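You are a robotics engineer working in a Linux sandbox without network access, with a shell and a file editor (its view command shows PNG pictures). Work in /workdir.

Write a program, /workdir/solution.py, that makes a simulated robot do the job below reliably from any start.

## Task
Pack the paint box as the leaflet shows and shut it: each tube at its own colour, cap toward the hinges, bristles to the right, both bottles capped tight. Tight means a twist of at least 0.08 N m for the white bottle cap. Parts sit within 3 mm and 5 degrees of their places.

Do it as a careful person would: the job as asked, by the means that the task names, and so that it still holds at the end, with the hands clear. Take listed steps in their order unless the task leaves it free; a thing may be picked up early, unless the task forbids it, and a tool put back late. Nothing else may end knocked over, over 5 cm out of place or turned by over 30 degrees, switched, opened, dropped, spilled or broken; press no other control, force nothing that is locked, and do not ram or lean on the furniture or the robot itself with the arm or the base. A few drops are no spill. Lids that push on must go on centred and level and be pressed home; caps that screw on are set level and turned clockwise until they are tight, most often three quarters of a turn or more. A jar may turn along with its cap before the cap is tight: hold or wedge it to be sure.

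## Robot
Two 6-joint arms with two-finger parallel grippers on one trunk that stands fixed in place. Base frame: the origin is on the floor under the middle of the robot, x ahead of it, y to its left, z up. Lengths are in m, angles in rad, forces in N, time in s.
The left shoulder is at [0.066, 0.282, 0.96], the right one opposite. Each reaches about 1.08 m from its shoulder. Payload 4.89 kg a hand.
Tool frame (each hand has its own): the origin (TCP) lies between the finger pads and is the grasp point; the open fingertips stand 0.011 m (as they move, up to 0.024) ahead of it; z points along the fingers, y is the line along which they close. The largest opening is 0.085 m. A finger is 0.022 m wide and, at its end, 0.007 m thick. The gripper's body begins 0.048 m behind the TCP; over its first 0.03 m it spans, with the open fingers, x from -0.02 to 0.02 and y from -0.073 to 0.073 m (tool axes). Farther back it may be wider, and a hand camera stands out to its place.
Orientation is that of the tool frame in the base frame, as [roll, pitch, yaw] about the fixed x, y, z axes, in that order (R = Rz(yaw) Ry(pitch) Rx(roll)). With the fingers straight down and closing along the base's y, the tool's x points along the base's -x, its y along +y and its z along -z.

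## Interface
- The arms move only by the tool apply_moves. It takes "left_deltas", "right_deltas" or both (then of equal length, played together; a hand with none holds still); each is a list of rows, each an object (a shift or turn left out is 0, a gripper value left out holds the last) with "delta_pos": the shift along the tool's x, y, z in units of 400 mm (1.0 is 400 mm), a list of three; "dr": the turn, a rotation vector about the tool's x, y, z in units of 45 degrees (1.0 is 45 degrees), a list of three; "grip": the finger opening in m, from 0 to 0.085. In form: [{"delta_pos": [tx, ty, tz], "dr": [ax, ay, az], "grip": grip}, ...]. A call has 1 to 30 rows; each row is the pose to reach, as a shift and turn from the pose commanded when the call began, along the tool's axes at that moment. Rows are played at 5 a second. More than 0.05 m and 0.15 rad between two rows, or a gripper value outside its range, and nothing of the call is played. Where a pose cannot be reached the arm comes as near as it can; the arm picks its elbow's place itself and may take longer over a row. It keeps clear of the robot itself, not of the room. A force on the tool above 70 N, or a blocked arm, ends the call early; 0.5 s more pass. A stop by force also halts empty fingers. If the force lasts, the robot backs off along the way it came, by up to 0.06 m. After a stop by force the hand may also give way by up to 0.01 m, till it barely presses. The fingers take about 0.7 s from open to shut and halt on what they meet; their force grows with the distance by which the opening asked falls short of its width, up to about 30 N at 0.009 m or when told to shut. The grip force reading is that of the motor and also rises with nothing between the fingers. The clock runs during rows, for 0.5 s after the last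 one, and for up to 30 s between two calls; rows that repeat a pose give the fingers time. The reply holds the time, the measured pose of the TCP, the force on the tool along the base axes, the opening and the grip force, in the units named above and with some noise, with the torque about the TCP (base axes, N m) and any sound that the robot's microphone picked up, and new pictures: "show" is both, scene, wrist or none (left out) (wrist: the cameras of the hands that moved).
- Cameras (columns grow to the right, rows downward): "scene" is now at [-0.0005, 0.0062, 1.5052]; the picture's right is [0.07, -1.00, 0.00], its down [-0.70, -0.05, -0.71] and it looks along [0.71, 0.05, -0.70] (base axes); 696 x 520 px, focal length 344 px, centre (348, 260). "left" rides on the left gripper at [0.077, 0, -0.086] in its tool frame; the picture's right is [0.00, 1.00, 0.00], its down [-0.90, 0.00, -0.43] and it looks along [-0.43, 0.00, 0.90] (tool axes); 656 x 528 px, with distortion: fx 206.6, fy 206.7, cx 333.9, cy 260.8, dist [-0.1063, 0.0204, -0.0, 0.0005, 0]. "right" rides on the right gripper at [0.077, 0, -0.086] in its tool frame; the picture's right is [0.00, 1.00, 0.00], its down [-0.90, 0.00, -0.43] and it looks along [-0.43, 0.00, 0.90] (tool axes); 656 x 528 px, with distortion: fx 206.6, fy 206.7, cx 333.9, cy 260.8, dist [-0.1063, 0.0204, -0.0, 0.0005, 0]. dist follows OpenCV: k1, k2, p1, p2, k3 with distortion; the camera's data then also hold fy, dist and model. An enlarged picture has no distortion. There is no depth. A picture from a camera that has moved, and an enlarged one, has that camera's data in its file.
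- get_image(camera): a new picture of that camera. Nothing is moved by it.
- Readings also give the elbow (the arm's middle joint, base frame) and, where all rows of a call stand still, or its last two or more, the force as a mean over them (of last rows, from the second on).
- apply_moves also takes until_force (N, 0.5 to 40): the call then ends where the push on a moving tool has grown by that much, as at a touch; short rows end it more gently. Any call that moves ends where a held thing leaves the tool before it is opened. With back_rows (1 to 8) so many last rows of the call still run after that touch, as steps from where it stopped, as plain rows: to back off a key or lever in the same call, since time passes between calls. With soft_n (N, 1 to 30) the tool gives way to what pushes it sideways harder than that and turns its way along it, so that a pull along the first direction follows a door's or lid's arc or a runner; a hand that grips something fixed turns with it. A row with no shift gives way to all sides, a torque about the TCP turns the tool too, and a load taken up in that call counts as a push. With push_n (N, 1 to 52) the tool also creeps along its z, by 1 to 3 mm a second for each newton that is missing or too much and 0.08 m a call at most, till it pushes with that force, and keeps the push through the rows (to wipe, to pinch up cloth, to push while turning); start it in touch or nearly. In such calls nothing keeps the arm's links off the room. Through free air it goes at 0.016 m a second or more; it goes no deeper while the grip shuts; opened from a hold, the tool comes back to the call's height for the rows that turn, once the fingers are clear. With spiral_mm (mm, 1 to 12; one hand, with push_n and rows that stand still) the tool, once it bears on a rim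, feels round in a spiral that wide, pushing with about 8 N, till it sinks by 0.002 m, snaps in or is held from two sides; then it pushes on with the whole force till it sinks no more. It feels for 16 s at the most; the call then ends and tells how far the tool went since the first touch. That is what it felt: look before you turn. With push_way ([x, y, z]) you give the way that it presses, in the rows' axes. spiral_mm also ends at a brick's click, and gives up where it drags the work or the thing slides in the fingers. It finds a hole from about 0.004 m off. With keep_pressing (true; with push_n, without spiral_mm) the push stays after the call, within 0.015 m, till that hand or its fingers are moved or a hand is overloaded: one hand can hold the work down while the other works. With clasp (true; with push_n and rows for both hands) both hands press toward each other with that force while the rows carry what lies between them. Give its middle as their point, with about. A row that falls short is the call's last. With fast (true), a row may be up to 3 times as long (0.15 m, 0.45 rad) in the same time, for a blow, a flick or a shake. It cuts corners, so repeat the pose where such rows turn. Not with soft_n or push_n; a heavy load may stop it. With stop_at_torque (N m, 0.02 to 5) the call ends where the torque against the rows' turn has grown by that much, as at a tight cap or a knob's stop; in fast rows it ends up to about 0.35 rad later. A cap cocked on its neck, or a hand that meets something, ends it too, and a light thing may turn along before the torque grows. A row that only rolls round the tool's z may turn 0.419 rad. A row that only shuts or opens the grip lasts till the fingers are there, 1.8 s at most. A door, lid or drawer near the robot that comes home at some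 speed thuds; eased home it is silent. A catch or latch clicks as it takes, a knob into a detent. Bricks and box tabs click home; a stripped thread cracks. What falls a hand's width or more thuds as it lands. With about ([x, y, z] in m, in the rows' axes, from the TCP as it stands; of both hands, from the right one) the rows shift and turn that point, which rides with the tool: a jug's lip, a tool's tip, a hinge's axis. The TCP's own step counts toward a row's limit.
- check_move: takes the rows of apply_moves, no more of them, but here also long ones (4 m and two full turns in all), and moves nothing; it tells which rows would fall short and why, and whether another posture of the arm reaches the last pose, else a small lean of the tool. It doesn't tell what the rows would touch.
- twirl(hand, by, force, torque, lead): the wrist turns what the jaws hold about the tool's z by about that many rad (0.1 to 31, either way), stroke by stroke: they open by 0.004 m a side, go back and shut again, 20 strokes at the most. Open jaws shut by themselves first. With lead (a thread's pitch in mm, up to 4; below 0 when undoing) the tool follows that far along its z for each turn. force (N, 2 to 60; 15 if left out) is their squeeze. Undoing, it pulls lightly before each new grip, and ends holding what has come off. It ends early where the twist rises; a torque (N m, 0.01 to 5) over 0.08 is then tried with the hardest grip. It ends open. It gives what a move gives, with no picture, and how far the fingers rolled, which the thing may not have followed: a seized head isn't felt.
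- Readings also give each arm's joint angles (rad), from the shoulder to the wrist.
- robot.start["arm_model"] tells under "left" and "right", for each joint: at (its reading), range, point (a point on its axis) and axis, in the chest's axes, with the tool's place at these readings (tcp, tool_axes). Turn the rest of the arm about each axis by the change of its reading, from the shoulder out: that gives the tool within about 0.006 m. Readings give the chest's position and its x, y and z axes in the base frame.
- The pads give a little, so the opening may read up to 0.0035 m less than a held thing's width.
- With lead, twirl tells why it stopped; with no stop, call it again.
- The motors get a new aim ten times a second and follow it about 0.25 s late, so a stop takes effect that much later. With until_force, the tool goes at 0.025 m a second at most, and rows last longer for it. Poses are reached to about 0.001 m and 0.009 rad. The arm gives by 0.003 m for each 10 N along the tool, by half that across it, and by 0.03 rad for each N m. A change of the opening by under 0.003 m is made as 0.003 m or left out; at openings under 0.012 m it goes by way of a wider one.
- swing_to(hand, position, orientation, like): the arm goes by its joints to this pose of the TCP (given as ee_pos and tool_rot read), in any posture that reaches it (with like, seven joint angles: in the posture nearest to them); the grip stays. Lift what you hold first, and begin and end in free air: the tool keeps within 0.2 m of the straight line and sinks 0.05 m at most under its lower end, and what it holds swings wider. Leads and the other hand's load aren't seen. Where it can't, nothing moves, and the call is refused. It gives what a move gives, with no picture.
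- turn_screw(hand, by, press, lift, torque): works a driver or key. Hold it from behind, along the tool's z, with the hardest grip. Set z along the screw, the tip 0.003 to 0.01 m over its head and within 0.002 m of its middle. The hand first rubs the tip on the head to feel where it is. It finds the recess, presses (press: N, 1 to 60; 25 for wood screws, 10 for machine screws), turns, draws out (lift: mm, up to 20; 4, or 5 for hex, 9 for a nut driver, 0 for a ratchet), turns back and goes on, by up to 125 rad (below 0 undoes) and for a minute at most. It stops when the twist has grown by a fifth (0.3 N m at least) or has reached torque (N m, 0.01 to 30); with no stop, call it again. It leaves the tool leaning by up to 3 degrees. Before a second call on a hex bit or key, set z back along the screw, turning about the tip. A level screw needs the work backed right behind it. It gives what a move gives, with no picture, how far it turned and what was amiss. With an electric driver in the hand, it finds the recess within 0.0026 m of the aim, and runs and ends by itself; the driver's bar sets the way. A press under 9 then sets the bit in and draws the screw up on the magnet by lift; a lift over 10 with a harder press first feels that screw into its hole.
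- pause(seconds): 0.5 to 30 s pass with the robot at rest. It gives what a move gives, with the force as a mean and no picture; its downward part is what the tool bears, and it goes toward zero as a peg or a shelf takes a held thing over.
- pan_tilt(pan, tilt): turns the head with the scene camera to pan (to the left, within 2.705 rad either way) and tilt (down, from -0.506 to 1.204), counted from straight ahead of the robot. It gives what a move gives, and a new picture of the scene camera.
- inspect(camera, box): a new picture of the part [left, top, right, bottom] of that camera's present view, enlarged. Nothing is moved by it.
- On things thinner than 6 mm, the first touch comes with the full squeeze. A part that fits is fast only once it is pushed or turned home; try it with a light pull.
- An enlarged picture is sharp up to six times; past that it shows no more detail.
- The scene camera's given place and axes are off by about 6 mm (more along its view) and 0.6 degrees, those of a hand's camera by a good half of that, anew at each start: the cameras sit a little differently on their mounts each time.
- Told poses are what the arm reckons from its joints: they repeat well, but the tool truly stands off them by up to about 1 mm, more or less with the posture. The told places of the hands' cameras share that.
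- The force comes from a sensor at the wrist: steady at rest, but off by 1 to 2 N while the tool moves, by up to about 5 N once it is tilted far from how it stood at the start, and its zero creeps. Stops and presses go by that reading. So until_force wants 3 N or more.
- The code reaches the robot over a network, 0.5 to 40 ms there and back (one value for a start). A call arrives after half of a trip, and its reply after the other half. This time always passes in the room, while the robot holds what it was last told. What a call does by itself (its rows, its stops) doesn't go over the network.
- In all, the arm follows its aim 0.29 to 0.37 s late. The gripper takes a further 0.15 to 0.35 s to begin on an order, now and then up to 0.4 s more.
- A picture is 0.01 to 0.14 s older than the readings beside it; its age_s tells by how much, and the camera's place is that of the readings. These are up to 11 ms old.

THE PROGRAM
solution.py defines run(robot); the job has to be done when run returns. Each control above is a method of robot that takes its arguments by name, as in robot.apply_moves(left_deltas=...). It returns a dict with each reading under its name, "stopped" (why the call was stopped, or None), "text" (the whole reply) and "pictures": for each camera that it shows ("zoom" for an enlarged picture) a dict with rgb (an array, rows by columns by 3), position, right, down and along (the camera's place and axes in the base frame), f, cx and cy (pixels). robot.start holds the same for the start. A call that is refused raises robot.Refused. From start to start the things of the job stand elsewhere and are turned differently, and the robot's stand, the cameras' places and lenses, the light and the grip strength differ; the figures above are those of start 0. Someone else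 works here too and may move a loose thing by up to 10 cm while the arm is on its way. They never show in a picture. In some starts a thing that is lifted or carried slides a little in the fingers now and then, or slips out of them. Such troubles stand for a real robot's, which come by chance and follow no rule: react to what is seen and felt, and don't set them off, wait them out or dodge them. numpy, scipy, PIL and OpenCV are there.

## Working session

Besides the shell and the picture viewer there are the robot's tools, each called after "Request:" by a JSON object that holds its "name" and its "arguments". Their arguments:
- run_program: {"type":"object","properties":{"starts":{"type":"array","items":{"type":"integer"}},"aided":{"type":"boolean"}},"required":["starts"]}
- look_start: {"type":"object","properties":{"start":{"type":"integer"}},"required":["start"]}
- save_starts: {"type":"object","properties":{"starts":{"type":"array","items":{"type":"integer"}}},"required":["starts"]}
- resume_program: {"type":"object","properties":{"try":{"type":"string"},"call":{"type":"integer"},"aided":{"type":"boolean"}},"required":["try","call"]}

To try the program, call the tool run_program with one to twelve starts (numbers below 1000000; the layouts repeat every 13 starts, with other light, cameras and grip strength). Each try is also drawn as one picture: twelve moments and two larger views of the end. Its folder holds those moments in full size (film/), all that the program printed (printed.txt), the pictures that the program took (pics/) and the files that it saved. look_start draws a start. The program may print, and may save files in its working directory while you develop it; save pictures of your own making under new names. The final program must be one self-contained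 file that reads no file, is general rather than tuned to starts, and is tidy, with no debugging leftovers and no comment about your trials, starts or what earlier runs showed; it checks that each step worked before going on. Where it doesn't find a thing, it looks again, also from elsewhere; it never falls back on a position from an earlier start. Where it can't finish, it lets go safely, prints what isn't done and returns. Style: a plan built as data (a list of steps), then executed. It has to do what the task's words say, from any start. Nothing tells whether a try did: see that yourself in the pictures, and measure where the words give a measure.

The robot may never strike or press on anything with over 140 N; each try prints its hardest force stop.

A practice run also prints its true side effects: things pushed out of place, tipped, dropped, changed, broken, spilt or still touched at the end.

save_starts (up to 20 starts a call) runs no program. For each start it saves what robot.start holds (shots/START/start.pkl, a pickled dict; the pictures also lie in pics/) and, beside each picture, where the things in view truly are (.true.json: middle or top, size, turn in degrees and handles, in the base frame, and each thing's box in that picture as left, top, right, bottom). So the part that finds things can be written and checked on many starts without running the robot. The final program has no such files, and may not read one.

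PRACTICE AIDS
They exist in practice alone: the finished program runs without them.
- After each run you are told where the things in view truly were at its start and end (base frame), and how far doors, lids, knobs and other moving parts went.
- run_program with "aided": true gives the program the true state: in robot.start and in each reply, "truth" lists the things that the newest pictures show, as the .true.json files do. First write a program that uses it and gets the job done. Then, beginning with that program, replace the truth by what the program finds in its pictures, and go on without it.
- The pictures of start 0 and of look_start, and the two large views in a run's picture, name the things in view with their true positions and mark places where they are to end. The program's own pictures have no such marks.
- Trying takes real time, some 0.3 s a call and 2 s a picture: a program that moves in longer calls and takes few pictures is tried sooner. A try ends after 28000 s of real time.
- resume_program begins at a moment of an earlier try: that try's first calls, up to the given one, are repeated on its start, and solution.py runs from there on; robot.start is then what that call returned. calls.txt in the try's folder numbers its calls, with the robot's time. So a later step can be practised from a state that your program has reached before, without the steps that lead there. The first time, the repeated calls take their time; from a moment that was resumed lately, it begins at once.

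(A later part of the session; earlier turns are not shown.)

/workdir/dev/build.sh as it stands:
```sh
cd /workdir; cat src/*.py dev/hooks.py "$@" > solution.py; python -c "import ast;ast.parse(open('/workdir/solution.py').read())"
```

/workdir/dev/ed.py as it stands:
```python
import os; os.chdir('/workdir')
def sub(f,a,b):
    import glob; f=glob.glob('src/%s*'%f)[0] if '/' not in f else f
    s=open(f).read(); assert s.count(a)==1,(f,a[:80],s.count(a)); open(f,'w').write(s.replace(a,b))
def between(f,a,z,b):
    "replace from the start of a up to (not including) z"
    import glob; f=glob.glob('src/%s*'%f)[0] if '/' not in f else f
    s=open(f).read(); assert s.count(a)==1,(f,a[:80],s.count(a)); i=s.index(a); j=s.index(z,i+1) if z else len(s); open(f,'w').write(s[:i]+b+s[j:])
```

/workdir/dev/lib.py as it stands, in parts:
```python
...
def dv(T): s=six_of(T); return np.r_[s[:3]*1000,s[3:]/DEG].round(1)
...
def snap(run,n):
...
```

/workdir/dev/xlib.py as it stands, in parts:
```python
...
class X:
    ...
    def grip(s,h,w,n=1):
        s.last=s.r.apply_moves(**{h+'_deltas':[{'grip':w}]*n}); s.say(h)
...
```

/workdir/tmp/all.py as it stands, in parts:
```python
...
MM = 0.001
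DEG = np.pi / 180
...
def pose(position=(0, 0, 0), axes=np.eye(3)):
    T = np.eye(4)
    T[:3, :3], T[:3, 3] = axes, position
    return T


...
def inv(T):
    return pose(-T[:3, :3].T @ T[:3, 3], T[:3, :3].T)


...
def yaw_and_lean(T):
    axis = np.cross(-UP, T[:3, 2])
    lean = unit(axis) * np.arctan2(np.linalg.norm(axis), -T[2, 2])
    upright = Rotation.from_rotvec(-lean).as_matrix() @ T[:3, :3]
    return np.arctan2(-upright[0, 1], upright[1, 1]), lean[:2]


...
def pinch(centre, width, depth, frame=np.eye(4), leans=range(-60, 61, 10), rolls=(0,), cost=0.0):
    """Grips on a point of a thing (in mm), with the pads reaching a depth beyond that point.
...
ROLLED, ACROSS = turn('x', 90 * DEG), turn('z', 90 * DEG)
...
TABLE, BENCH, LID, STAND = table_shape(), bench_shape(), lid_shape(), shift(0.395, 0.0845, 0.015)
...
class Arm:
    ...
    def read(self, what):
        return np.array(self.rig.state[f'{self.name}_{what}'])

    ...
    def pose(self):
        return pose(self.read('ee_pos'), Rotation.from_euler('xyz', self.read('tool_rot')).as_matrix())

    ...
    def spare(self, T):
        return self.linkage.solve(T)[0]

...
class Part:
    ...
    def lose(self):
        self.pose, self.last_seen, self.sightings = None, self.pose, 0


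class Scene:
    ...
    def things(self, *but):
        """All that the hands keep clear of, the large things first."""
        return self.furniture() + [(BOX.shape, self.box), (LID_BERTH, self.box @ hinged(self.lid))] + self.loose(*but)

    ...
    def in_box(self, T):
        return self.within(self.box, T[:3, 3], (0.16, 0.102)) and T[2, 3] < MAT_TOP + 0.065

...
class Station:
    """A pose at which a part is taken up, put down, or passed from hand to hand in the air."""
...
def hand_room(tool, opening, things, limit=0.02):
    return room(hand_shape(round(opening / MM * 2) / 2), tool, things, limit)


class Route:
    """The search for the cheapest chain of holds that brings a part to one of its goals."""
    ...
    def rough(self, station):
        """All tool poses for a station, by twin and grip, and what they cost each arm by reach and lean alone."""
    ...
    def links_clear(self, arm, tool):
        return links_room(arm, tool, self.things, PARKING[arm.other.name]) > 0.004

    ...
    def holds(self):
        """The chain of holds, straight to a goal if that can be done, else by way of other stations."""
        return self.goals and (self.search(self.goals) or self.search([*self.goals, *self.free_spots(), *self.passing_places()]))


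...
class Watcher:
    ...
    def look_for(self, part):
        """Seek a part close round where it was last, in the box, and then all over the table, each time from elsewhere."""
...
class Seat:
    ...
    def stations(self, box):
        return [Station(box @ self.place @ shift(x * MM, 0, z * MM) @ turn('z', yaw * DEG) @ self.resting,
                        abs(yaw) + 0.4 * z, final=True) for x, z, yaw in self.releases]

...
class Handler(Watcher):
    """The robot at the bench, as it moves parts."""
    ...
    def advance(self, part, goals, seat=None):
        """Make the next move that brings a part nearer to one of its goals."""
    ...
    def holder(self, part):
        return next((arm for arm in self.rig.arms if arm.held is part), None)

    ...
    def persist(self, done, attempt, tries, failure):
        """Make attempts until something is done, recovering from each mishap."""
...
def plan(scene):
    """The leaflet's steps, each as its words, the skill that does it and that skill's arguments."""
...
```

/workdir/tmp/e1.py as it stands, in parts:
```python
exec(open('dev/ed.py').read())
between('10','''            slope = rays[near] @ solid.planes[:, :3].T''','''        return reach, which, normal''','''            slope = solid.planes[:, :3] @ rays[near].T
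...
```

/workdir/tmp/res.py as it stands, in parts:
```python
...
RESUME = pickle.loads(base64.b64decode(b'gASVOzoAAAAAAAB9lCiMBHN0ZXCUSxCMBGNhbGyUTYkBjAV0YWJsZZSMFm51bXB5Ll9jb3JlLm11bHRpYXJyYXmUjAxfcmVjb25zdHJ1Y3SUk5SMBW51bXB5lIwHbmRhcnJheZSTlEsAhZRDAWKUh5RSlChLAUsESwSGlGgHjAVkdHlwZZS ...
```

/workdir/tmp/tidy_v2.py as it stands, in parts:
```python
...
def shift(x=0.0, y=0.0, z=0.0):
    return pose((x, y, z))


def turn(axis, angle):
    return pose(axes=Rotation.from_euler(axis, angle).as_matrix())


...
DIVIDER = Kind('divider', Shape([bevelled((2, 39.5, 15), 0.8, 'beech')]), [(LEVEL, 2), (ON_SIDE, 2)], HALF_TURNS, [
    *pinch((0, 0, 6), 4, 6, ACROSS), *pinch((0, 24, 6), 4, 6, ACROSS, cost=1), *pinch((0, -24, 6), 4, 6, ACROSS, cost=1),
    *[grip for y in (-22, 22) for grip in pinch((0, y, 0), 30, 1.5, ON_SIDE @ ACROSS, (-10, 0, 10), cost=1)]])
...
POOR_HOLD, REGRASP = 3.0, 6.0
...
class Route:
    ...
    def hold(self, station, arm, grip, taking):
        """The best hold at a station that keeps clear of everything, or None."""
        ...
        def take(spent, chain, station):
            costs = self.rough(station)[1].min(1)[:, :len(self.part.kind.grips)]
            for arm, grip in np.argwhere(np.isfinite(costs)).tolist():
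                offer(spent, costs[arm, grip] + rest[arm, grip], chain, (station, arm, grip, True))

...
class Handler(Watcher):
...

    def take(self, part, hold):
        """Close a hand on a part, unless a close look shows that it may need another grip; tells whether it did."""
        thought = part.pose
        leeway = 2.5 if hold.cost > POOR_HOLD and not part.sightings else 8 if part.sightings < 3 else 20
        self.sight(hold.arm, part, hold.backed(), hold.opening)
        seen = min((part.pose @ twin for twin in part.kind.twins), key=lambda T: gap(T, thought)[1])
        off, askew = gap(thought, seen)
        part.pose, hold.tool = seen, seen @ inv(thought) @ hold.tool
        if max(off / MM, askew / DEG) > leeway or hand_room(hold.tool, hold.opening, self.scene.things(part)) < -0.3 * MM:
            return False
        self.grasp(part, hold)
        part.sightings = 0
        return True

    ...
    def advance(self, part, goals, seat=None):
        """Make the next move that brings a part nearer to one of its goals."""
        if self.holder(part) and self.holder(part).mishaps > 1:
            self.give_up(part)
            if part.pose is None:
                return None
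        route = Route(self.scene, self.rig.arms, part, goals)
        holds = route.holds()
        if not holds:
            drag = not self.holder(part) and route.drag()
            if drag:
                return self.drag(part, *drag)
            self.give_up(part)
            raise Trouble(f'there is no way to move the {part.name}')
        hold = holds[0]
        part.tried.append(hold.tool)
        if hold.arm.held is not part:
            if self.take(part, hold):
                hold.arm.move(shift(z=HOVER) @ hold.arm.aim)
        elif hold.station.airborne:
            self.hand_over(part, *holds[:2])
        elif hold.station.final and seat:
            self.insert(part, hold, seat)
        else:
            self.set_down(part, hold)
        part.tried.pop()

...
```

View /workdir/tmp/a.png

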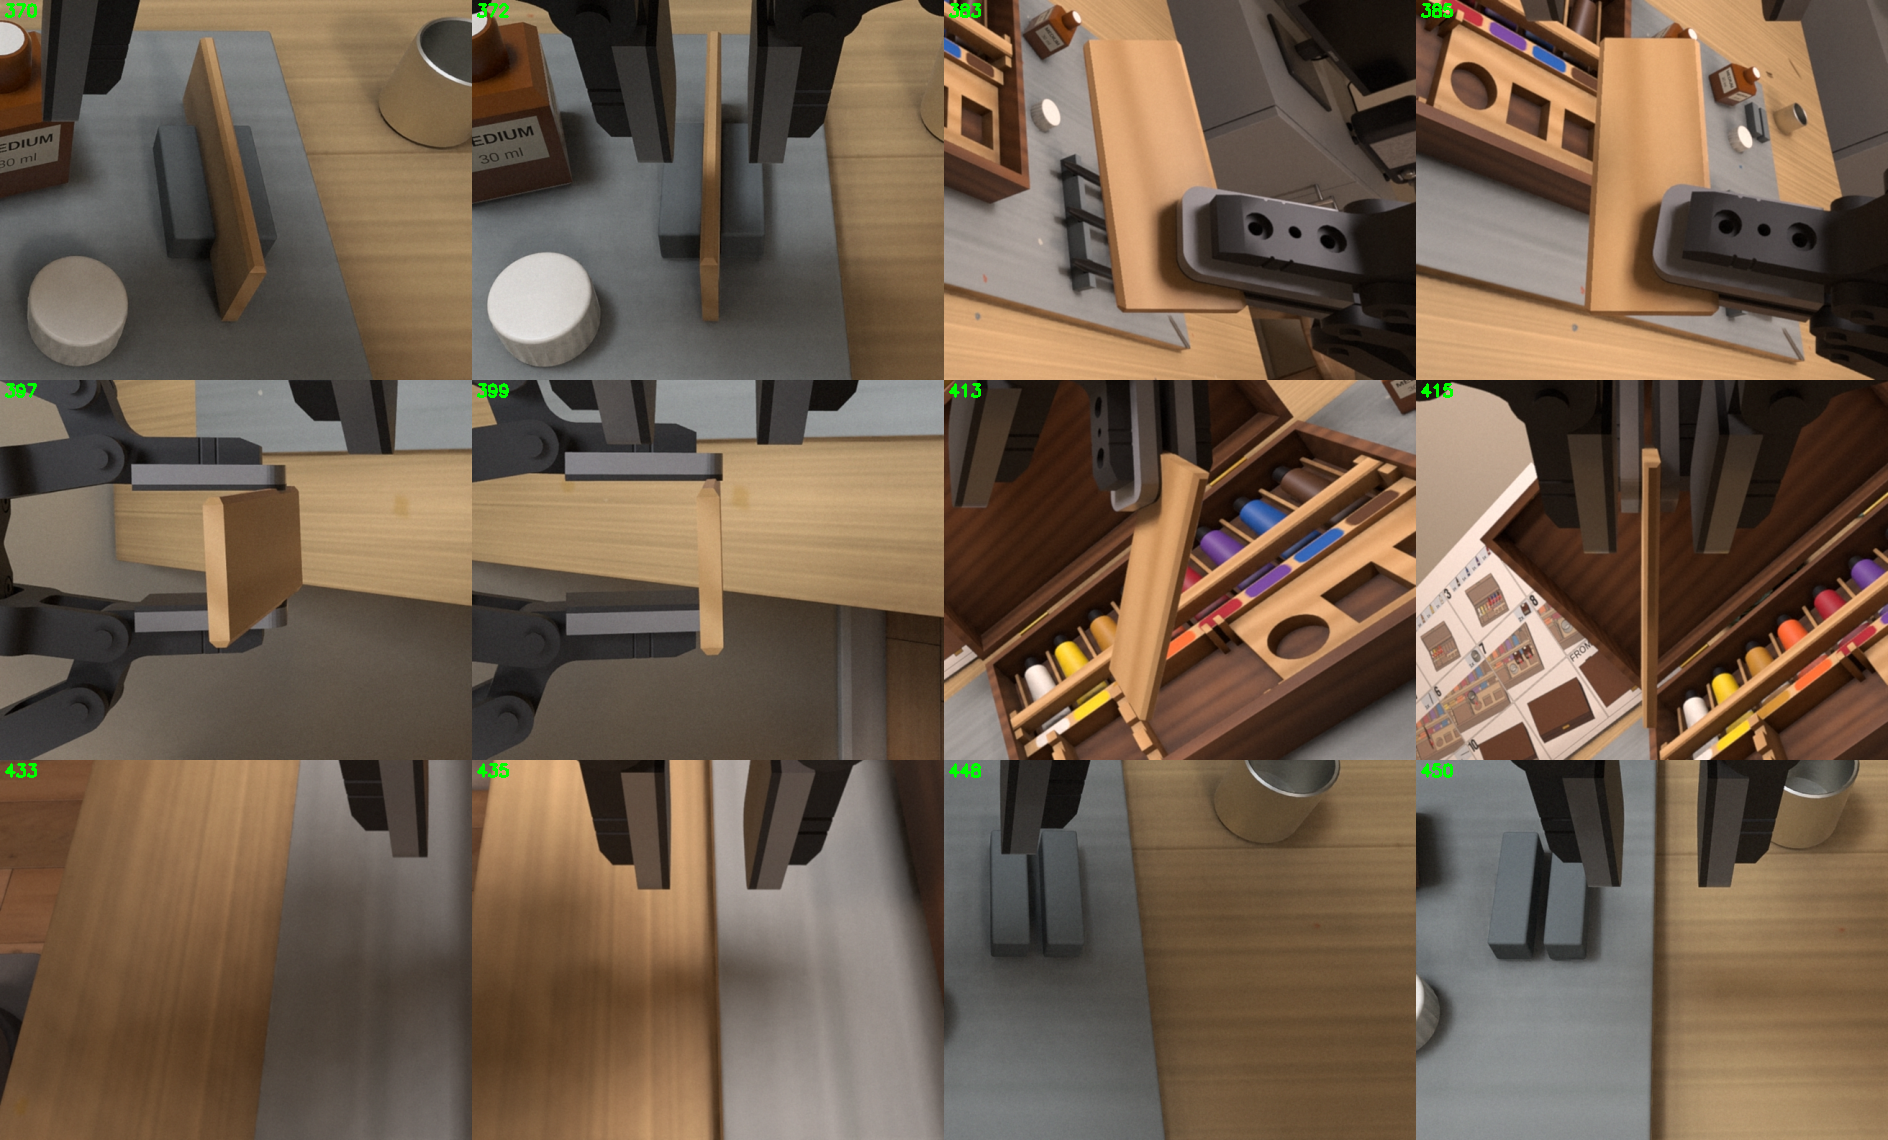

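```bash
cd /workdir && sed -n 149,175p src/25_shapes.py; cat dev/hooks.py; cat dev/res.sh; for r in runs/051_start11? runs/046_start* runs/050_start97; do echo "== $r"; grep -n "route divider" $r/log.txt | cut -c1-260 | head -8; done
```

```text
# On white paint, the label has no edges to be seen.
WHITE_TUBE = tube_shape(label='paint')
BAR_ROLLS = [side * roll for side in (-1, 1) for roll in (7, 14, 17, 20, 23, 26, 29)]
BAR = Kind('keeper bar', Shape([bevelled((151, 6, 7), 1.1, 'beech')]), [(LEVEL, 2), (ROLLED, 2)], HALF_TURNS, [
    *[grip for x, cost in ((-32, 0), (32, 1), (-80, 2), (80, 2)) for frame, width in ((LEVEL, 12), (ROLLED, 14)) for depth in (4.5, 3, 1.5)
      for grip in pinch((x, 0, 0), width, depth, frame, range(-30, 31, 10), cost=cost + 1.5 - depth / 3)],
    *[grip for frame, width in ((LEVEL, 13), (ROLLED, 14.5)) for up in (0, 1, 2)
      for grip in pinch((-32, 0, 0), width, 2.5, frame @ shift(z=up * MM), (0,), BAR_ROLLS, 11 + up / 2)]])
DIVIDER = Kind('divider', Shape([bevelled((2, 39.5, 15), 0.8, 'beech')]), [(LEVEL, 2), (ON_SIDE, 2)], HALF_TURNS, [
    *pinch((0, 0, 6), 4, 6, ACROSS), *pinch((0, 24, 6), 4, 6, ACROSS, cost=1), *pinch((0, -24, 6), 4, 6, ACROSS, cost=1),
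    *[grip for y in (-22, 22) for grip in pinch((0, y, 0), 30, 1.5, ON_SIDE @ ACROSS, (-10, 0, 10), cost=1)]])
DIPPER = Kind('dipper', dipper_shape(), [(LEVEL, 0), (OVERTURNED, 0), (ON_SIDE, 1)], SPINS, [
    *pinch((0, 0, 7), 32, 7), *pinch((0, 0, -7), 32, 7, OVERTURNED), *from_the_side(32, 30, 7)])
BOTTLE = Kind('bottle', bottle_shape(), [(LEVEL, 4), (ON_SIDE, 1)], SPINS[2::3], [
    *pinch((0, 0, 0), 32, 8), *from_the_side(32, 50, 7, at=-6),
    *[grip for way in (0, 45) for grip in pinch((0, 0, 19), 16.2, 4.5, turn('z', way * DEG), range(-40, 41, 10), cost=1.5)]])
CAP = Kind('cap', cap_shape(), [(LEVEL, 0), (OVERTURNED, 0), (ON_SIDE, 1)], SPINS, [
    *pinch((0, 0, 0), 25, 5), *pinch((0, 0, 0), 25, 5, OVERTURNED), *from_the_side(25, 14.2, 5)])
BRUSH = Kind('brush', brush_shape(), [(LEVEL, 1)], HALF_TURNS[:1], [
    grip for way in (0, 180) for depth, cost in ((6, 0), (3, 0.7)) for grip in
    pinch((-16, 0, 0), 8.6, depth, turn('z', way * DEG), range(-50, 51, 10), (0, -12, 12, -24, 24), cost)])


# ================= dev hooks
import pickle, time, sys, traceback
np.set_printoptions(precision=1, suppress=True, linewidth=200)
LOG = open('log.txt', 'w'); COUNT = [0, 0]; RIG = []
def log(*a):
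    print('%5.0f/%d' % (RIG[0].state['time'] if RIG else 0, COUNT[1]), *a, file=LOG, flush=True)
def show(T): return np.r_[T[:3, 3] * 1000, Rotation.from_matrix(T[:3, :3]).as_euler('xyz', degrees=True)].round(1)
def dev(T): s = six_of(T); return np.r_[s[:3] * 1000, s[3:] / DEG].round(1)
def tell(h):
    y, l = yaw_and_lean(h.tool); return '%s%s(%.2f,%.2f) y%.0f l%.0f/%.0f o%.0f c%.1f' % (h.arm.name[0], '^' * h.station.airborne, *h.tool[:2, 3], y / DEG, *(l / DEG), (h.opening - h.grip.width) / MM, h.cost)
def wrap(cls, name, after=None, before=None):
    old = getattr(cls, name, None)
    if old is None: return
    def new(self, *a, **k):
        memo = before(self, *a, **k) if before else None
        r = old(self, *a, **k)
        if after: after(self, r, memo, *a, **k)
        return r
    setattr(cls, name, new)
def _call(self, r, m, control, **k):
    COUNT[1] += 1
    if not RIG: RIG.append(self)
    extra = [l for l in r['text'].split('\n') if l and not l.startswith(('left', 'right', 'time', 'chest', 'head', 'hardest press', 'stops so far'))]
    if extra and control != 'inspect': log('   >', control, ' | '.join(extra).replace('; the commanded pose now lies on the row\'s line, as far along as the tool got', '').replace('the force on the tool changed by as much as was asked', 'touch')[:200])
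wrap(Rig, 'call', _call)
TRUTH = []
def vs_truth(part):
    c = [np.array(a['centre']) for a in TRUTH if a['name'].split()[-1] == part.name.split()[-1]]
    if not c or part.pose is None: return ''
    return 'err %s' % min(((part.pose[:3, 3] - p) * 1000 for p in c), key=np.linalg.norm).round(1)
def camera_pose(picture):
    return pose(picture['position'], Rotation.from_matrix(np.stack([picture['right'], picture['down'], picture['along']], axis=1)).as_matrix())
def _look(self, v, m, *a, **k):
    COUNT[0] += 1; v.n = COUNT[0]; TRUTH[:] = self.rig.state.get('truth') or []
    pickle.dump(dict(jpg=cv2.imencode('.jpg', v.rgb, [1, 97])[1], f=v.f, cx=v.centre[0] + .5, cy=v.centre[1] + .5, tool=v.tool, mount=self.mount, width=self.width, arm=self.name, other=(self.other.pose, self.other.width), truth=list(TRUTH), grey=self.grey, in_hand=self.in_hand, held=self.held and PK[0].scene.parts.index(self.held),
                     scene=dict(table=PK[0].scene.table, bench=PK[0].scene.bench, box=PK[0].scene.box, lid=PK[0].scene.lid, poses=[p.pose for p in PK[0].scene.parts])), open('v%03d.pkl' % v.n, 'wb'))
wrap(Arm, 'look', _look)
PK = []
wrap(Packer, '__init__', lambda self, *a: PK.append(self))
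wrap(Route, 'holds', lambda self, r, t0: log('route', self.part.name, '%.0fs' % (time.process_time() - t0), ' | '.join(tell(h) for h in r or [])), lambda self: time.process_time())
GR = []
wrap(Scene, 'grade', lambda self, r, m, *a: GR.append(round(r * 100)))
SU = []; _support = support
def support(*a): r = _support(*a); SU.append(round(r * 100)); return r
wrap(Scene, 'settled', lambda self, r, m, views, part, T: log('  settled v%d' % COUNT[0], part.name, GR[-3:], dev(inv(T) @ r[1])))
wrap(Watcher, 'sight', lambda self, r, m, arm, part, *a: TRUTH and log('   ', vs_truth(part)))
wrap(Arm, 'press', lambda self, r, m, T, f: log('  press', (self.pose - T)[:3, 3] * 1000, self.read('force'), self.read('wrist_torque')))
wrap(Scene, 'find_near', lambda self, r, m, views, part, *a: log('  find_near v%d' % COUNT[0], part.name, sorted(GR[-20:])[-4:], part.pose is not None and show(part.pose), vs_truth(part)))
wrap(Scene, 'find_parts', lambda self, r, old, *a: log('  found v%d' % COUNT[0], *[(p.name, p.pose is not None and show(p.pose)[:3].round().tolist()) for p in old] if len(old) < 6 else ['missing', [p.name for p in old if p.pose is None]]), lambda self, *a: [p for p in self.parts if p.pose is None])
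wrap(Scene, 'refit_box', lambda self, r, old, *a: log('  box v%d' % COUNT[0], r, dev(inv(old) @ self.box)), lambda self, *a: self.box)
wrap(Watcher, 'check_load', lambda self, r, old, arm, *a: log('  load v%d' % COUNT[0], SU[-2:], np.r_[(arm.in_hand - old)[:3, 3] * 1000, dev(arm.in_hand @ inv(old))[3:]], vs_truth(arm.held)), lambda self, arm, *a: arm.in_hand)
wrap(Arm, 'jaws', lambda self, r, m, o: log('  jaws %.1f -> %.1f' % (o / MM, self.width / MM), self.read('gripper_force'), self.read('force')))
wrap(Arm, 'feel', lambda self, r, m, T, *a, **k: log('  feel %.1f' % (r * 1000), (self.pose - T)[:3, 3] * 1000, self.read('force')))
wrap(Handler, 'is_seated', lambda self, r, m, part, seat: part.pose is not None and not any(a.held for a in self.rig.arms) and self.scene.in_box(part.pose) and log('seated', part.name, r, GR[-1:], show(inv(seat.pose) @ inv(self.scene.box) @ part.pose), vs_truth(part)))
wrap(Packer, 'slide_box', lambda self, r, m, boxes: log('  slid', show(inv(self.scene.bench) @ self.scene.box)))
wrap(Route, 'drag', lambda self, r, m: log('  drag', r and (r[0].name, show(r[1]), r[2] * 1000)))
wrap(Arm, 'play', lambda self, r, m, poses, *a, **k: not self.held and self.width > .055 and self.read('gripper_force') > 12 and log('  play', self.width, self.read('force'), self.read('wrist_torque'), show(inv(PK[0].scene.bench) @ PK[0].scene.box)[[0, 1, 5]]))
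_ti = Trouble.__init__
def _trouble(self, *a): _ti(self, *a); log('TROUBLE', *a, GR[-2:], SU[-2:])
Trouble.__init__ = _trouble
def snapshot(pk, i):
    S = pk.scene
    pickle.dump(dict(step=i, call=COUNT[1], table=S.table, bench=S.bench, box=S.box, lid=S.lid, greys=[a.grey for a in pk.rig.arms], poses=[p.pose for p in S.parts], arms=[(a.aim, a.mount, a.held and S.parts.index(a.held), a.in_hand, a.held_width) for a in pk.rig.arms],
                     state={k: v for k, v in pk.rig.state.items() if k != 'pictures'}, lenses={k: {**v, 'rgb': v['rgb'].shape} for k, v in pk.rig.lenses.items()}), open('s%02d.pkl' % i, 'wb'))
RESUME = None
_plan0 = plan
def plan(scene):
    def logged(i, words, action):
        def f(pk, *a):
            snapshot(pk, i); log('== step', i, words); return action(pk, *a)
        return f
    steps = [(w, logged(i, w, act), *a) for i, (w, act, *a) in enumerate(_plan0(scene))]
    for w, act, *a in steps:
        if len(a) == 2 and isinstance(a[1], Seat): a[0].seat = a[1]
    return steps[RESUME['step']:RESUME.get('stop')] if RESUME else steps
_pinit = Packer.__init__
def _resumed(self, robot):
    if RESUME:
        class R:
            start = {**RESUME['state'], 'pictures': {k: {**v, 'rgb': np.zeros(v['rgb'], np.uint8)} for k, v in RESUME['lenses'].items()}}
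            def __getattr__(s, n): return getattr(robot, n)
        _pinit(self, R()); S = self.scene; COUNT[1] = RESUME['call']
        S.bench, S.box, S.lid = (RESUME[k] for k in ('bench', 'box', 'lid')); S.table = RESUME.get('table', S.bench); S.table_seen = True
        for a, g in zip(self.rig.arms, RESUME.get('greys') or [RESUME['grey']] * 2): a.grey = g
        for p, T in zip(S.parts, RESUME['poses']): p.pose = T
        for a, (aim, mount, held, in_hand, w) in zip(self.rig.arms, RESUME['arms']):
            a.aim, a.mount, a.held, a.in_hand, a.held_width = aim, mount, None if held is None else S.parts[held], in_hand, w
    else: _pinit(self, robot)
Packer.__init__ = _resumed
wrap(Scene,'refit_lid',lambda self,r,m,*a: log('  lid v%d'%COUNT[0], round(self.lid/DEG,2), SU[-3:]))
wrap(Scene,'find_table',lambda self,r,m,*a: log('  table', self.table_seen, SU[-4:], show(self.table)[[0,1,5]], show(self.bench)[[0,1,5]]))
wrap(Handler, 'shows_seated', lambda self, r, m, views, part: len(views) > 1 and log('  shows', part.name, r, GR[-1:]))
# res.sh run step [extra files]: build a solution that resumes at a step; prints the call number
cd /workdir; r=$(ls -d runs/*$1 | tail -1); n=$2; shift; shift
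python - <<P > tmp/res.py
import base64,pickle,sys
b=open('$r/s%02d.pkl'%$n,'rb').read(); print('import base64\nRESUME = pickle.loads(base64.b64decode(%r))'%base64.b64encode(b)); print('$r call',pickle.loads(b)['call'],file=sys.stderr)
P
sh dev/build.sh tmp/res.py "$@"
== runs/051_start112
309:  861/480 route divider 0s r(0.90,-0.28) y-1 l-0/-10 o12 c0.1 | r(0.78,0.10) y-1 l-0/-10 o6 c0.1
314:  882/492 route divider 0s r(0.78,0.10) y-1 l0/-10 o6 c0.1
== runs/051_start113
185:  356/261 route divider 0s r(0.91,-0.39) y-1 l0/-0 o12 c0.0 | r(0.78,-0.00) y-1 l0/-0 o6 c0.0
190:  373/271 route divider 0s r(0.78,-0.00) y-1 l-0/-0 o6 c0.0
== runs/051_start114
205:  418/292 route divider 6s r(0.86,-0.47) y-5 l-4/-50 o12 c3.0 | r^(0.62,-0.04) y13 l40/41 o6 c3.1 | l^(0.58,-0.06) y158 l33/-47 o12 c2.6 | l(0.73,-0.07) y-5 l-4/-50 o6 c1.7
209:  437/301 route divider 2s r^(0.62,-0.04) y12 l40/40 o6 c2.1 | l^(0.58,-0.06) y158 l33/-47 o12 c2.6 | l(0.73,-0.07) y-5 l-4/-50 o6 c1.7
211:  455/306 route divider 2s r^(0.62,-0.04) y12 l40/40 o6 c4.1 | l^(0.58,-0.06) y158 l33/-47 o12 c2.6 | l(0.73,-0.07) y-5 l-4/-50 o6 c1.7
221:  511/327 route divider 0s l(0.75,0.18) y-5 l-0/0 o12 c0.0 | l(0.74,-0.07) y-5 l-0/0 o6 c0.0
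225:  530/338 route divider 0s l(0.74,-0.07) y-5 l-0/0 o6 c0.0
== runs/051_start115
264:  607/386 route divider 0s r(0.91,-0.37) y-1 l0/-0 o12 c0.0 | r(0.78,0.01) y-1 l0/0 o6 c0.0
268:  621/396 route divider 0s r(0.78,0.01) y-1 l-0/0 o6 c0.0
== runs/051_start116
261:  577/378 route divider 0s r(0.91,-0.38) y0 l0/-0 o12 c0.0 | r(0.78,0.00) y-1 l-0/-0 o6 c0.0
266:  595/389 route divider 0s r(0.78,0.00) y-1 l0/0 o6 c0.0
== runs/051_start117
258:  717/404 route divider 0s r(0.88,-0.31) y-3 l0/-0 o12 c0.0 | r(0.77,0.08) y-3 l0/0 o6 c0.0
263:  738/417 route divider 0s r(0.77,0.08) y-3 l-0/0 o6 c0.0
283:  776/442 route divider 0s r(0.77,0.08) y-3 l0/0 o6 c2.0
286:  777/445 route divider 0s r(0.77,0.08) y177 l-1/-10 o6 c1.4
== runs/051_start118
217:  465/319 route divider 0s r(0.89,-0.38) y-2 l-2/-1 o12 c0.7 | r(0.77,0.00) y-1 l-0/-0 o6 c0.0
221:  480/330 route divider 0s r(0.77,0.00) y-1 l0/0 o6 c0.0
== runs/051_start119
185:  363/263 route divider 0s r(0.90,-0.38) y0 l0/-0 o12 c0.0 | r(0.77,-0.00) y-0 l-0/-0 o6 c0.0
190:  380/273 route divider 0s r(0.77,-0.00) y-0 l-0/-0 o6 c0.0
== runs/046_start100
209:  392/284 route divider 0s r(0.91,-0.39) y-2 l0/-0 o12 c0.0 | r(0.78,-0.00) y-1 l-0/-0 o6 c0.0
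215:  410/296 route divider 0s r(0.78,-0.00) y-1 l-0/-0 o6 c0.0
== runs/046_start102
270:  579/385 route divider 0s r(0.91,-0.37) y-1 l-1/-0 o12 c0.7 | r(0.79,0.02) y-1 l0/-0 o6 c0.0
276:  596/396 route divider 0s r(0.79,0.02) y-1 l0/-0 o6 c0.0
== runs/046_start103
265:  560/374 route divider 4s r(0.88,-0.38) y0 l0/-50 o12 c3.5 | r^(0.66,-0.01) y18 l37/44 o6 c3.1 | l^(0.61,0.01) y-17 l37/-43 o12 c2.1 | l(0.77,0.00) y180 l-0/-50 o6 c2.1
269:  574/380 route divider 0s r(0.91,-0.38) y1 l0/-0 o12 c0.0 | r(0.78,0.00) y-0 l0/0 o6 c0.0
274:  588/391 route divider 0s r(0.78,0.00) y-1 l0/-0 o6 c0.0
== runs/046_start93
197:  372/270 route divider 0s r(0.90,-0.38) y0 l0/-0 o12 c0.0 | r(0.77,-0.00) y-0 l-0/-0 o6 c0.0
203:  390/282 route divider 0s r(0.77,-0.00) y-0 l-0/0 o6 c0.0
== runs/046_start94
202:  383/275 route divider 7s r(0.88,-0.38) y2 l0/-10 o12 c1.4 | r^(0.59,-0.01) y-3 l45/-10 o6 c2.3 | l^(0.64,0.03) y6 l-44/-12 o12 c2.3 | l^(0.62,0.04) y92 l-35/-1 o6 c2.1 | r^(0.64,-0.02) y14 l40/34 o12 c2.7 | r^(0.64,-0.02) y14 l40/34 o6 c2.7 | l^(0.60,0.0
208:  408/286 route divider 6s r^(0.59,-0.01) y-3 l44/-10 o6 c1.3 | l^(0.64,0.03) y6 l-44/-12 o12 c2.3 | l^(0.62,0.04) y92 l-35/-1 o6 c2.1 | r^(0.64,-0.02) y14 l40/34 o12 c2.7 | r^(0.64,-0.02) y14 l40/34 o6 c2.7 | l^(0.60,0.00) y-16 l38/-43 o12 c2.1 | l(0.75,0
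215:  438/301 route divider 5s l^(0.62,0.04) y92 l-35/-1 o6 c1.1 | r^(0.64,-0.02) y14 l40/34 o12 c2.7 | r^(0.64,-0.02) y14 l40/34 o6 c2.7 | l^(0.60,0.00) y-16 l38/-43 o12 c2.1 | l(0.75,0.00) y-178 l1/-50 o6 c2.1
222:  467/314 route divider 1s r^(0.64,-0.02) y14 l40/34 o6 c1.8 | l^(0.60,0.00) y-16 l38/-43 o12 c2.1 | l(0.75,0.00) y-178 l1/-50 o6 c2.1
229:  488/326 route divider 0s l(0.75,0.00) y-178 l2/-50 o6 c2.1
== runs/046_start96
196:  370/272 route divider 0s r(0.91,-0.38) y0 l0/-1 o12 c0.0 | r(0.77,-0.00) y-0 l-0/-0 o6 c0.0
207:  401/292 route divider 0s r(0.90,-0.38) y-0 l0/-10 o12 c0.6 | r(0.77,-0.00) y-0 l-0/-10 o6 c0.1
212:  414/300 route divider 0s r(0.77,-0.00) y-0 l-0/-10 o6 c0.1
215:  418/303 route divider 0s r(0.77,0.00) y-0 l-0/-10 o6 c0.1
== runs/046_start97
214:  401/287 route divider 0s r(0.90,-0.43) y-2 l-0/0 o12 c0.0 | r(0.77,-0.05) y-0 l-0/0 o6 c0.0
219:  413/296 route divider 0s r(0.77,-0.05) y0 l-0/-0 o6 c0.0
== runs/046_start98
209:  414/289 route divider 0s r(0.91,-0.32) y-0 l0/-0 o12 c0.0 | r(0.78,0.06) y-1 l-0/0 o6 c0.0
215:  432/299 route divider 0s r(0.78,0.06) y-0 l0/-0 o6 c0.0
== runs/050_start97
```

```bash
cd /workdir && cat > dev/t93.py <<'E'
exec(open('dev/lib.py').read())
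def tell(h):
    y, l = yaw_and_lean(h.tool); return '%s%s(%.2f,%.2f) y%.0f l%.0f/%.0f o%.0f c%.1f' % (h.arm.name[0], '^' * h.station.airborne, *h.tool[:2, 3], y / DEG, *(l / DEG), (h.opening - h.grip.width) / MM, h.cost)
for run in ['046_start94','051_start114','046_start103','051_start118','046_start102']:
    pk=snap(run,12); S=pk.scene; P=S.divider; seat=plan(S)[12][3]
    print('==',run,'divider vs stand',dv(inv(S.bench@STAND)@P.pose))
    for name,T in (('survey',P.pose),('stand',S.bench@STAND)):
        P.pose=T; r=Route(S,pk.rig.arms,P,seat.stations(S.box))
        tool=r.rough(Station(T))[0]; c=r.rough(Station(T))[1][1,:,6]; tw=np.argmin(c); tool=tool[tw,6]
        near=sorted((round(hand_room(tool,.016,[t])*1000,1),next((p.name for p in S.parts if p.pose is t[1]),'fixed%d'%i)) for i,t in enumerate(r.things))[:3]
        print(' ',name,'central grip room',near,'spare %.3f'%pk.rig.right.spare(tool),'links',r.links_clear(pk.rig.right,tool),'->',' | '.join(tell(h) for h in r.holds() or [])[:170])
    g=seat.stations(S.box)[0].pose
    print('  room in the box by grip offset',[(y,round(hand_room(g@pinch((0,y,6),4,6,ACROSS,(0,))[0].pose,.0068,S.things(P))*1000,1)) for y in (-24,-20,-16,-12,-8,0,8,12,16,20,24)])
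E
timeout 500 python dev/t93.py; sed -n 196,210p runs/046_start94/log.txt | cut -c1-200; sed -n 200,222p runs/051_start114/log.txt | cut -c1-200
```

```text
== 046_start94 divider vs stand [  -0.6    0.5   -4.8   -0.1   -0.4 -179.8]
  survey central grip room [(np.float64(0.0), 'fixed1'), (20.0, 'blue tube'), (20.0, 'bottle')] spare 0.078 links True -> r(0.88,-0.38) y2 l0/-10 o12 c1.4 | r^(0.59,-0.01) y-3 l45/-10 o6 c2.3 | l^(0.64,0.03) y6 l-44/-12 o12 c2.3 | l^(0.62,0.04) y92 l-35/-1 o6 c2.1 | r^(0.64,-0.02) y14 l40/34
  stand central grip room [(np.float64(4.9), 'fixed1'), (20.0, 'blue tube'), (20.0, 'bottle')] spare 0.079 links True -> r(0.90,-0.38) y2 l0/-0 o12 c0.0 | r(0.76,0.00) y2 l-0/-0 o6 c0.0
  room in the box by grip offset [(-24, np.float64(-1.8)), (-20, np.float64(1.0)), (-16, np.float64(3.2)), (-12, np.float64(3.2)), (-8, np.float64(3.2)), (0, np.float64(3.2)), (8, np.float64(3.2)), (12, np.float64(3.2)), (16, np.float64(3.2)), (20, np.float64(1.0)), (24, np.float64(-1.8))]
== 051_start114 divider vs stand [ 1.3  1.9 -5.2 -0.1 -0.3 -0.1]
  survey central grip room [(np.float64(-0.3), 'fixed1'), (20.0, 'blue tube'), (20.0, 'bottle')] spare 0.138 links True -> r(0.86,-0.47) y-5 l-4/-50 o12 c3.0 | r^(0.62,-0.04) y13 l40/41 o6 c3.1 | l^(0.58,-0.06) y158 l33/-47 o12 c2.6 | l(0.73,-0.07) y-5 l-4/-50 o6 c1.7
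  stand central grip room [(np.float64(4.9), 'fixed1'), (20.0, 'blue tube'), (20.0, 'bottle')] spare 0.140 links True -> r(0.84,-0.47) y-5 l0/-0 o12 c0.0 | r(0.74,-0.07) y-5 l0/0 o6 c0.0
  room in the box by grip offset [(-24, np.float64(-1.8)), (-20, np.float64(1.0)), (-16, np.float64(3.2)), (-12, np.float64(3.2)), (-8, np.float64(3.2)), (0, np.float64(3.2)), (8, np.float64(3.2)), (12, np.float64(3.2)), (16, np.float64(3.2)), (20, np.float64(1.0)), (24, np.float64(-1.8))]
== 046_start103 divider vs stand [  2.3  -1.1  -4.8  -0.1   0.5 180. ]
  survey central grip room [(np.float64(0.1), 'fixed1'), (20.0, 'blue tube'), (20.0, 'bottle')] spare 0.071 links True -> r(0.88,-0.38) y0 l0/-50 o12 c3.5 | r^(0.66,-0.01) y18 l37/44 o6 c3.1 | l^(0.61,0.01) y-17 l37/-43 o12 c2.1 | l(0.77,0.00) y180 l-0/-50 o6 c2.1
  stand central grip room [(np.float64(4.9), 'fixed1'), (20.0, 'blue tube'), (20.0, 'bottle')] spare 0.071 links True -> r(0.91,-0.38) y0 l0/-0 o12 c0.0 | r(0.78,0.00) y-0 l0/0 o6 c0.0
  room in the box by grip offset [(-24, np.float64(-1.8)), (-20, np.float64(1.0)), (-16, np.float64(3.2)), (-12, np.float64(3.2)), (-8, np.float64(3.2)), (0, np.float64(3.2)), (8, np.float64(3.2)), (12, np.float64(3.2)), (16, np.float64(3.2)), (20, np.float64(1.0)), (24, np.float64(-1.8))]
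== 051_start118 divider vs stand [ 0.3  1.9 -3.6  1.3 -1.7 -0.6]
  survey central grip room [(np.float64(0.8), 'fixed1'), (np.float64(12.1), 'bottle'), (np.float64(19.3), 'cap')] spare 0.095 links True -> r(0.89,-0.38) y-2 l-2/-1 o12 c0.7 | r(0.77,0.00) y-1 l-0/-0 o6 c0.0
  stand central grip room [(np.float64(4.9), 'fixed1'), (np.float64(14.1), 'bottle'), (np.float64(18.3), 'cap')] spare 0.091 links True -> r(0.89,-0.38) y-1 l0/-0 o12 c0.0 | r(0.77,0.00) y-1 l-0/-0 o6 c0.0
  room in the box by grip offset [(-24, np.float64(-1.8)), (-20, np.float64(1.0)), (-16, np.float64(3.2)), (-12, np.float64(3.2)), (-8, np.float64(3.2)), (0, np.float64(3.2)), (8, np.float64(3.2)), (12, np.float64(3.2)), (16, np.float64(3.2)), (20, np.float64(1.0)), (24, np.float64(-1.8))]
== 046_start102 divider vs stand [ 0.8 -1.4 -3.9  0.1 -1.3  0.1]
  survey central grip room [(np.float64(0.7), 'fixed1'), (np.float64(16.5), 'dipper'), (20.0, 'blue tube')] spare 0.077 links True -> r(0.91,-0.37) y-1 l-1/-0 o12 c0.7 | r(0.79,0.02) y-1 l0/-0 o6 c0.0
  stand central grip room [(np.float64(4.9), 'fixed1'), (np.float64(17.1), 'dipper'), (20.0, 'blue tube')] spare 0.075 links True -> r(0.91,-0.37) y-1 l0/-0 o12 c0.0 | r(0.79,0.02) y-1 l0/-0 o6 c0.0
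  room in the box by grip offset [(-24, np.float64(-1.8)), (-20, np.float64(1.0)), (-16, np.float64(3.2)), (-12, np.float64(3.2)), (-8, np.float64(3.2)), (0, np.float64(3.2)), (8, np.float64(3.2)), (12, np.float64(3.2)), (16, np.float64(3.2)), (20, np.float64(1.0)), (24, np.float64(-1.8))]
  379/271   press [0.4 0.1 1.8] [ 3.3 -1.2  3.2] [ 0.2 -0.1  0.1]
  382/273   jaws 18.0 -> 17.9 0.0 [-0.1 -0.2  0. ]
  383/275   box v75 True [ 0.2  0.1 -0.3  0.  -0.   0.1]
  383/275 seated keeper bar True [62] [ 0.1 -0.6 -0.6  0.1 -3.   0.4] err [ 0.4  0.4 -1. ]
  383/275 seated keeper bar True [62] [ 0.1 -0.6 -0.6  0.1 -3.   0.4] err [ 0.4  0.4 -1. ]
  383/275 == step 12 slide the divider in
  383/275 route divider 7s r(0.88,-0.38) y2 l0/-10 o12 c1.4 | r^(0.59,-0.01) y-3 l45/-10 o6 c2.3 | l^(0.64,0.03) y6 l-44/-12 o12 c2.3 | l^(0.62,0.04) y92 l-35/-1 o6 c2.1 | r^(0.64,-0.02) y14 l40/34 o1
  396/277   jaws 85.0 -> 85.2 0.1 [-1.2 -0.6 -2.1]
  400/281   settled v77 divider [64, 51, 63] [-0.4  0.9  5.  -0.2  0.1 -0. ]
  400/281     err [-0.7  0.6  0.2]
  405/284   feel -0.6 [ 0.3  0.2 -0.6] [-0.2  0.1  0.7]
  406/285   jaws -5.0 -> 4.0 31.6 [-0.1 -0.5  0.9]
  408/286 route divider 6s r^(0.59,-0.01) y-3 l44/-10 o6 c1.3 | l^(0.64,0.03) y6 l-44/-12 o12 c2.3 | l^(0.62,0.04) y92 l-35/-1 o6 c2.1 | r^(0.64,-0.02) y14 l40/34 o12 c2.7 | r^(0.64,-0.02) y14 l40/34 
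  422/291   settled v79 divider [62, 63, 63] [-0.1 -0.9  0.3 -0.  -1.3  0.7]
  422/291     err [0.3 0.1 0.7]
  416/290   jaws 18.0 -> 18.1 0.0 [0.8 0.4 0.8]
  418/292   box v79 True [ 0. -0. -0.  0. -0.  0.]
  418/292 seated keeper bar True [72] [ 1.3 -0.7 -1.2  0.   1.1  0.1] 
  418/292 seated keeper bar True [72] [ 1.3 -0.7 -1.2  0.   1.1  0.1] 
  418/292 == step 12 slide the divider in
  418/292 route divider 6s r(0.86,-0.47) y-5 l-4/-50 o12 c3.0 | r^(0.62,-0.04) y13 l40/41 o6 c3.1 | l^(0.58,-0.06) y158 l33/-47 o12 c2.6 | l(0.73,-0.07) y-5 l-4/-50 o6 c1.7
  429/296   settled v81 divider [49, 45, 60] [-0.6 -3.1  5.   0.1  0.3  0. ]
  434/299   feel 0.4 [ 0.5 -0.   0.4] [0.7 0.5 1.6]
  436/300   jaws -5.0 -> 4.1 34.9 [1.1 0.8 1.4]
  437/301 route divider 2s r^(0.62,-0.04) y12 l40/40 o6 c2.1 | l^(0.58,-0.06) y158 l33/-47 o12 c2.6 | l(0.73,-0.07) y-5 l-4/-50 o6 c1.7
  454/305 TROUBLE the left arm was stopped: fell short [45, 60] [45, 60]
  455/306 route divider 2s r^(0.62,-0.04) y12 l40/40 o6 c4.1 | l^(0.58,-0.06) y158 l33/-47 o12 c2.6 | l(0.73,-0.07) y-5 l-4/-50 o6 c1.7
  465/308   jaws 85.0 -> 85.3 0.1 [-0.4  1.4 -0.5]
  475/312 TROUBLE the left arm was stopped: fell short [45, 60] [45, 60]
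  484/315   jaws 85.0 -> 85.3 0.0 [ 0.   1.2 -0.8]
  495/317   feel 1.8 [2.  0.6 1.8] [0.4 1.2 1.7]
  496/318   jaws 10.1 -> 9.9 0.1 [0.3 1.  1.8]
  503/321   jaws 85.0 -> 85.3 0.1 [0.9 0.3 1.9]
  511/327   box v84 True [ 0.8 -0.2  0.3  0.  -0.  -0.1]
  511/327   settled v84 divider [64, 64, 59] [ 0.2  0.1 -0.2 -0.   0.  -0.1]
  511/327   find_near v84 divider [59, 59, 64, 64] [752.3 179.5 766.8  -0.    0.   85.2] 
  511/327 route divider 0s l(0.75,0.18) y-5 l-0/0 o12 c0.0 | l(0.74,-0.07) y-5 l-0/0 o6 c0.0
  520/331   settled v86 divider [61, 60, 60] [-0.1  0.4  0.1 -0.  -0.  -0.2]
```

```bash
cd /workdir && python - <<'E'
exec(open('dev/ed.py').read())
sub('72_','''    def take(self, part, hold):
        """Close a hand on a part, unless a close look shows that it may need another grip; tells whether it did."""
        thought = part.pose
        leeway = 2.5 if hold.cost > POOR_HOLD and not part.sightings else 8 if part.sightings < 3 else 20
''','''    def take(self, part, hold, roundabout=False):
        """Close a hand on a part, unless a close look shows that there may be a better grip or way; tells whether it did."""
        thought, poor = part.pose, roundabout or hold.cost > POOR_HOLD
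        leeway = 2.5 if poor and not part.sightings else 8 if part.sightings < 3 else 20
''')
sub('72_',"            if self.take(part, hold):\n","            if self.take(part, hold, roundabout=len(holds) > 2):\n")
E
cat > dev/t94.py <<'E'
exec(open('dev/lib.py').read())
def tell(h):
    y, l = yaw_and_lean(h.tool); return '%s%s l%.0f/%.0f c%.1f' % (h.arm.name[0], '^' * h.station.airborne, *(l / DEG), h.cost)
base=list(DIVIDER.grips)
extra=[g for y in (-16,16) for g in pinch((0,y,6),4,6,ACROSS,cost=.7)]
for run in ['046_start94','051_start114']:
    pk=snap(run,12); S=pk.scene; P=S.divider; seat=plan(S)[12][3]; sunk=P.pose
    cases=[('sunk',sunk)]+[('flat %.2f %d'%(x,a),S.bench@shift(x,y)@turn('z',a*DEG)@DIVIDER.lies[1][0]) for x,y,a in ((-.25,-.05,0),(-.25,-.05,90),(0,-.125,80),(.36,0,30))]
    for name,T in cases:
        P.pose=T
        for tag,G in (('old',base),('new',base+extra)):
            DIVIDER.grips=G; t=time.time(); hs=Route(S,pk.rig.arms,P,seat.stations(S.box)).holds()
            print(run,name,tag,len(hs or []),'%.0fs'%(time.time()-t),' | '.join(tell(h) for h in hs or []),flush=True)
E
timeout 560 python dev/t94.py; grep -h "^ *[0-9/]* route" runs/051_start11?/log.txt | awk -F'|' 'NF>2' | cut -c1-200 | awk '{print $3,$4}' | sort | uniq -c
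```

```text
046_start94 sunk old 8 6s r l0/-10 c1.4 | r^ l45/-10 c2.3 | l^ l-44/-12 c2.3 | l^ l-35/-1 c2.1 | r^ l40/34 c2.7 | r^ l40/34 c2.7 | l^ l38/-43 c2.1 | l l1/-50 c2.1
046_start94 sunk new 2 0s r l0/-10 c1.6 | r l0/-10 c0.8
046_start94 flat -0.25 0 old 6 5s l l-0/-0 c1.7 | l^ l-45/-1 c2.6 | r^ l40/34 c2.7 | r^ l40/34 c2.7 | l^ l38/-43 c2.1 | l l1/-50 c2.1
046_start94 flat -0.25 0 new 4 1s l l-0/-0 c1.7 | l^ l-45/-1 c2.3 | r^ l44/-21 c2.2 | r l1/-20 c1.0
046_start94 flat -0.25 90 old 6 5s l l-0/-0 c2.0 | l^ l-45/-1 c2.6 | r^ l40/34 c2.7 | r^ l40/34 c2.7 | l^ l38/-43 c2.1 | l l1/-50 c2.1
046_start94 flat -0.25 90 new 4 1s l l-0/-0 c2.0 | l^ l-45/-1 c2.3 | r^ l44/-21 c2.2 | r l1/-20 c1.0
046_start94 flat 0.00 80 old 0 0s 
046_start94 flat 0.00 80 new 0 0s 
046_start94 flat 0.36 30 old 0 0s 
046_start94 flat 0.36 30 new 0 0s 
051_start114 sunk old 4 4s r l-4/-50 c3.0 | r^ l40/41 c3.1 | l^ l33/-47 c2.6 | l l-4/-50 c1.7
051_start114 sunk new 2 0s r l1/10 c3.6 | r l1/10 c0.8
051_start114 flat -0.25 0 old 6 6s l l-0/0 c1.7 | l^ l-45/4 c2.5 | r^ l43/30 c2.7 | r^ l43/30 c2.7 | l^ l33/-47 c2.1 | l l-4/-50 c2.1
051_start114 flat -0.25 0 new 4 1s l l-0/0 c1.7 | l^ l-45/4 c2.3 | r^ l45/19 c2.2 | r l2/20 c1.0
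051_start114 flat -0.25 90 old 6 6s l l-0/-0 c2.0 | l^ l-45/4 c2.5 | r^ l43/30 c2.7 | r^ l43/30 c2.7 | l^ l33/-47 c2.1 | l l-4/-50 c2.1
051_start114 flat -0.25 90 new 4 1s l l-0/-0 c2.0 | l^ l-45/4 c2.3 | r^ l45/19 c2.2 | r l2/20 c1.0
051_start114 flat 0.00 80 old 0 0s 
051_start114 flat 0.00 80 new 0 0s 
051_start114 flat 0.36 30 old 6 5s r l-0/0 c2.3 | r^ l45/-4 c2.5 | l^ l-40/-41 c3.1 | l^ l33/-47 c3.1 | r^ l40/41 c2.1 | r l-4/-50 c1.7
051_start114 flat 0.36 30 new 4 1s r l-0/-0 c1.7 | r^ l45/-4 c2.3 | l^ l-45/-19 c2.2 | l l-2/-20 c1.0
      4 bottle 1s
      1 dipper 3s
      1 dipper 4s
      2 divider 2s
      1 divider 6s
     19 keeper bar
      2 umber tube
```

```bash
cd /workdir && python - <<'E'
exec(open('dev/ed.py').read())
sub('25_',"""    *pinch((0, 0, 6), 4, 6, ACROSS), *pinch((0, 24, 6), 4, 6, ACROSS, cost=1), *pinch((0, -24, 6), 4, 6, ACROSS, cost=1),
""","""    *[grip for y in (0, 16, -16, 24, -24) for grip in pinch((0, y, 6), 4, 6, ACROSS, cost=3 * (y != 0))],
""")
E
cat > dev/x6.py <<'E'

RESUME['stop'] = 13
_pack = Handler.pack
def pack_twice(self, part, seat):
    _pack(self, part, seat)
    log('#### now lay it flat')
    S = self.scene; goals = [Station(S.bench @ shift(-.25, -.05) @ turn('z', a * DEG) @ DIVIDER.lies[1][0], final=True) for a in (0, 90)]
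    self.persist(lambda: not self.holder(part) and part.pose is not None and not S.in_box(part.pose) and abs(part.pose[2, 0]) > .8,
                 lambda: self.look_for(part) if part.pose is None else self.advance(part, goals), 12, 'not flat')
    log('#### flat; pack again'); part.lose(); _pack(self, part, seat)
Handler.pack = pack_twice
E
sh dev/res.sh 051_start114 12 dev/x6.py
```

```text
runs/051_start114 call 292
```

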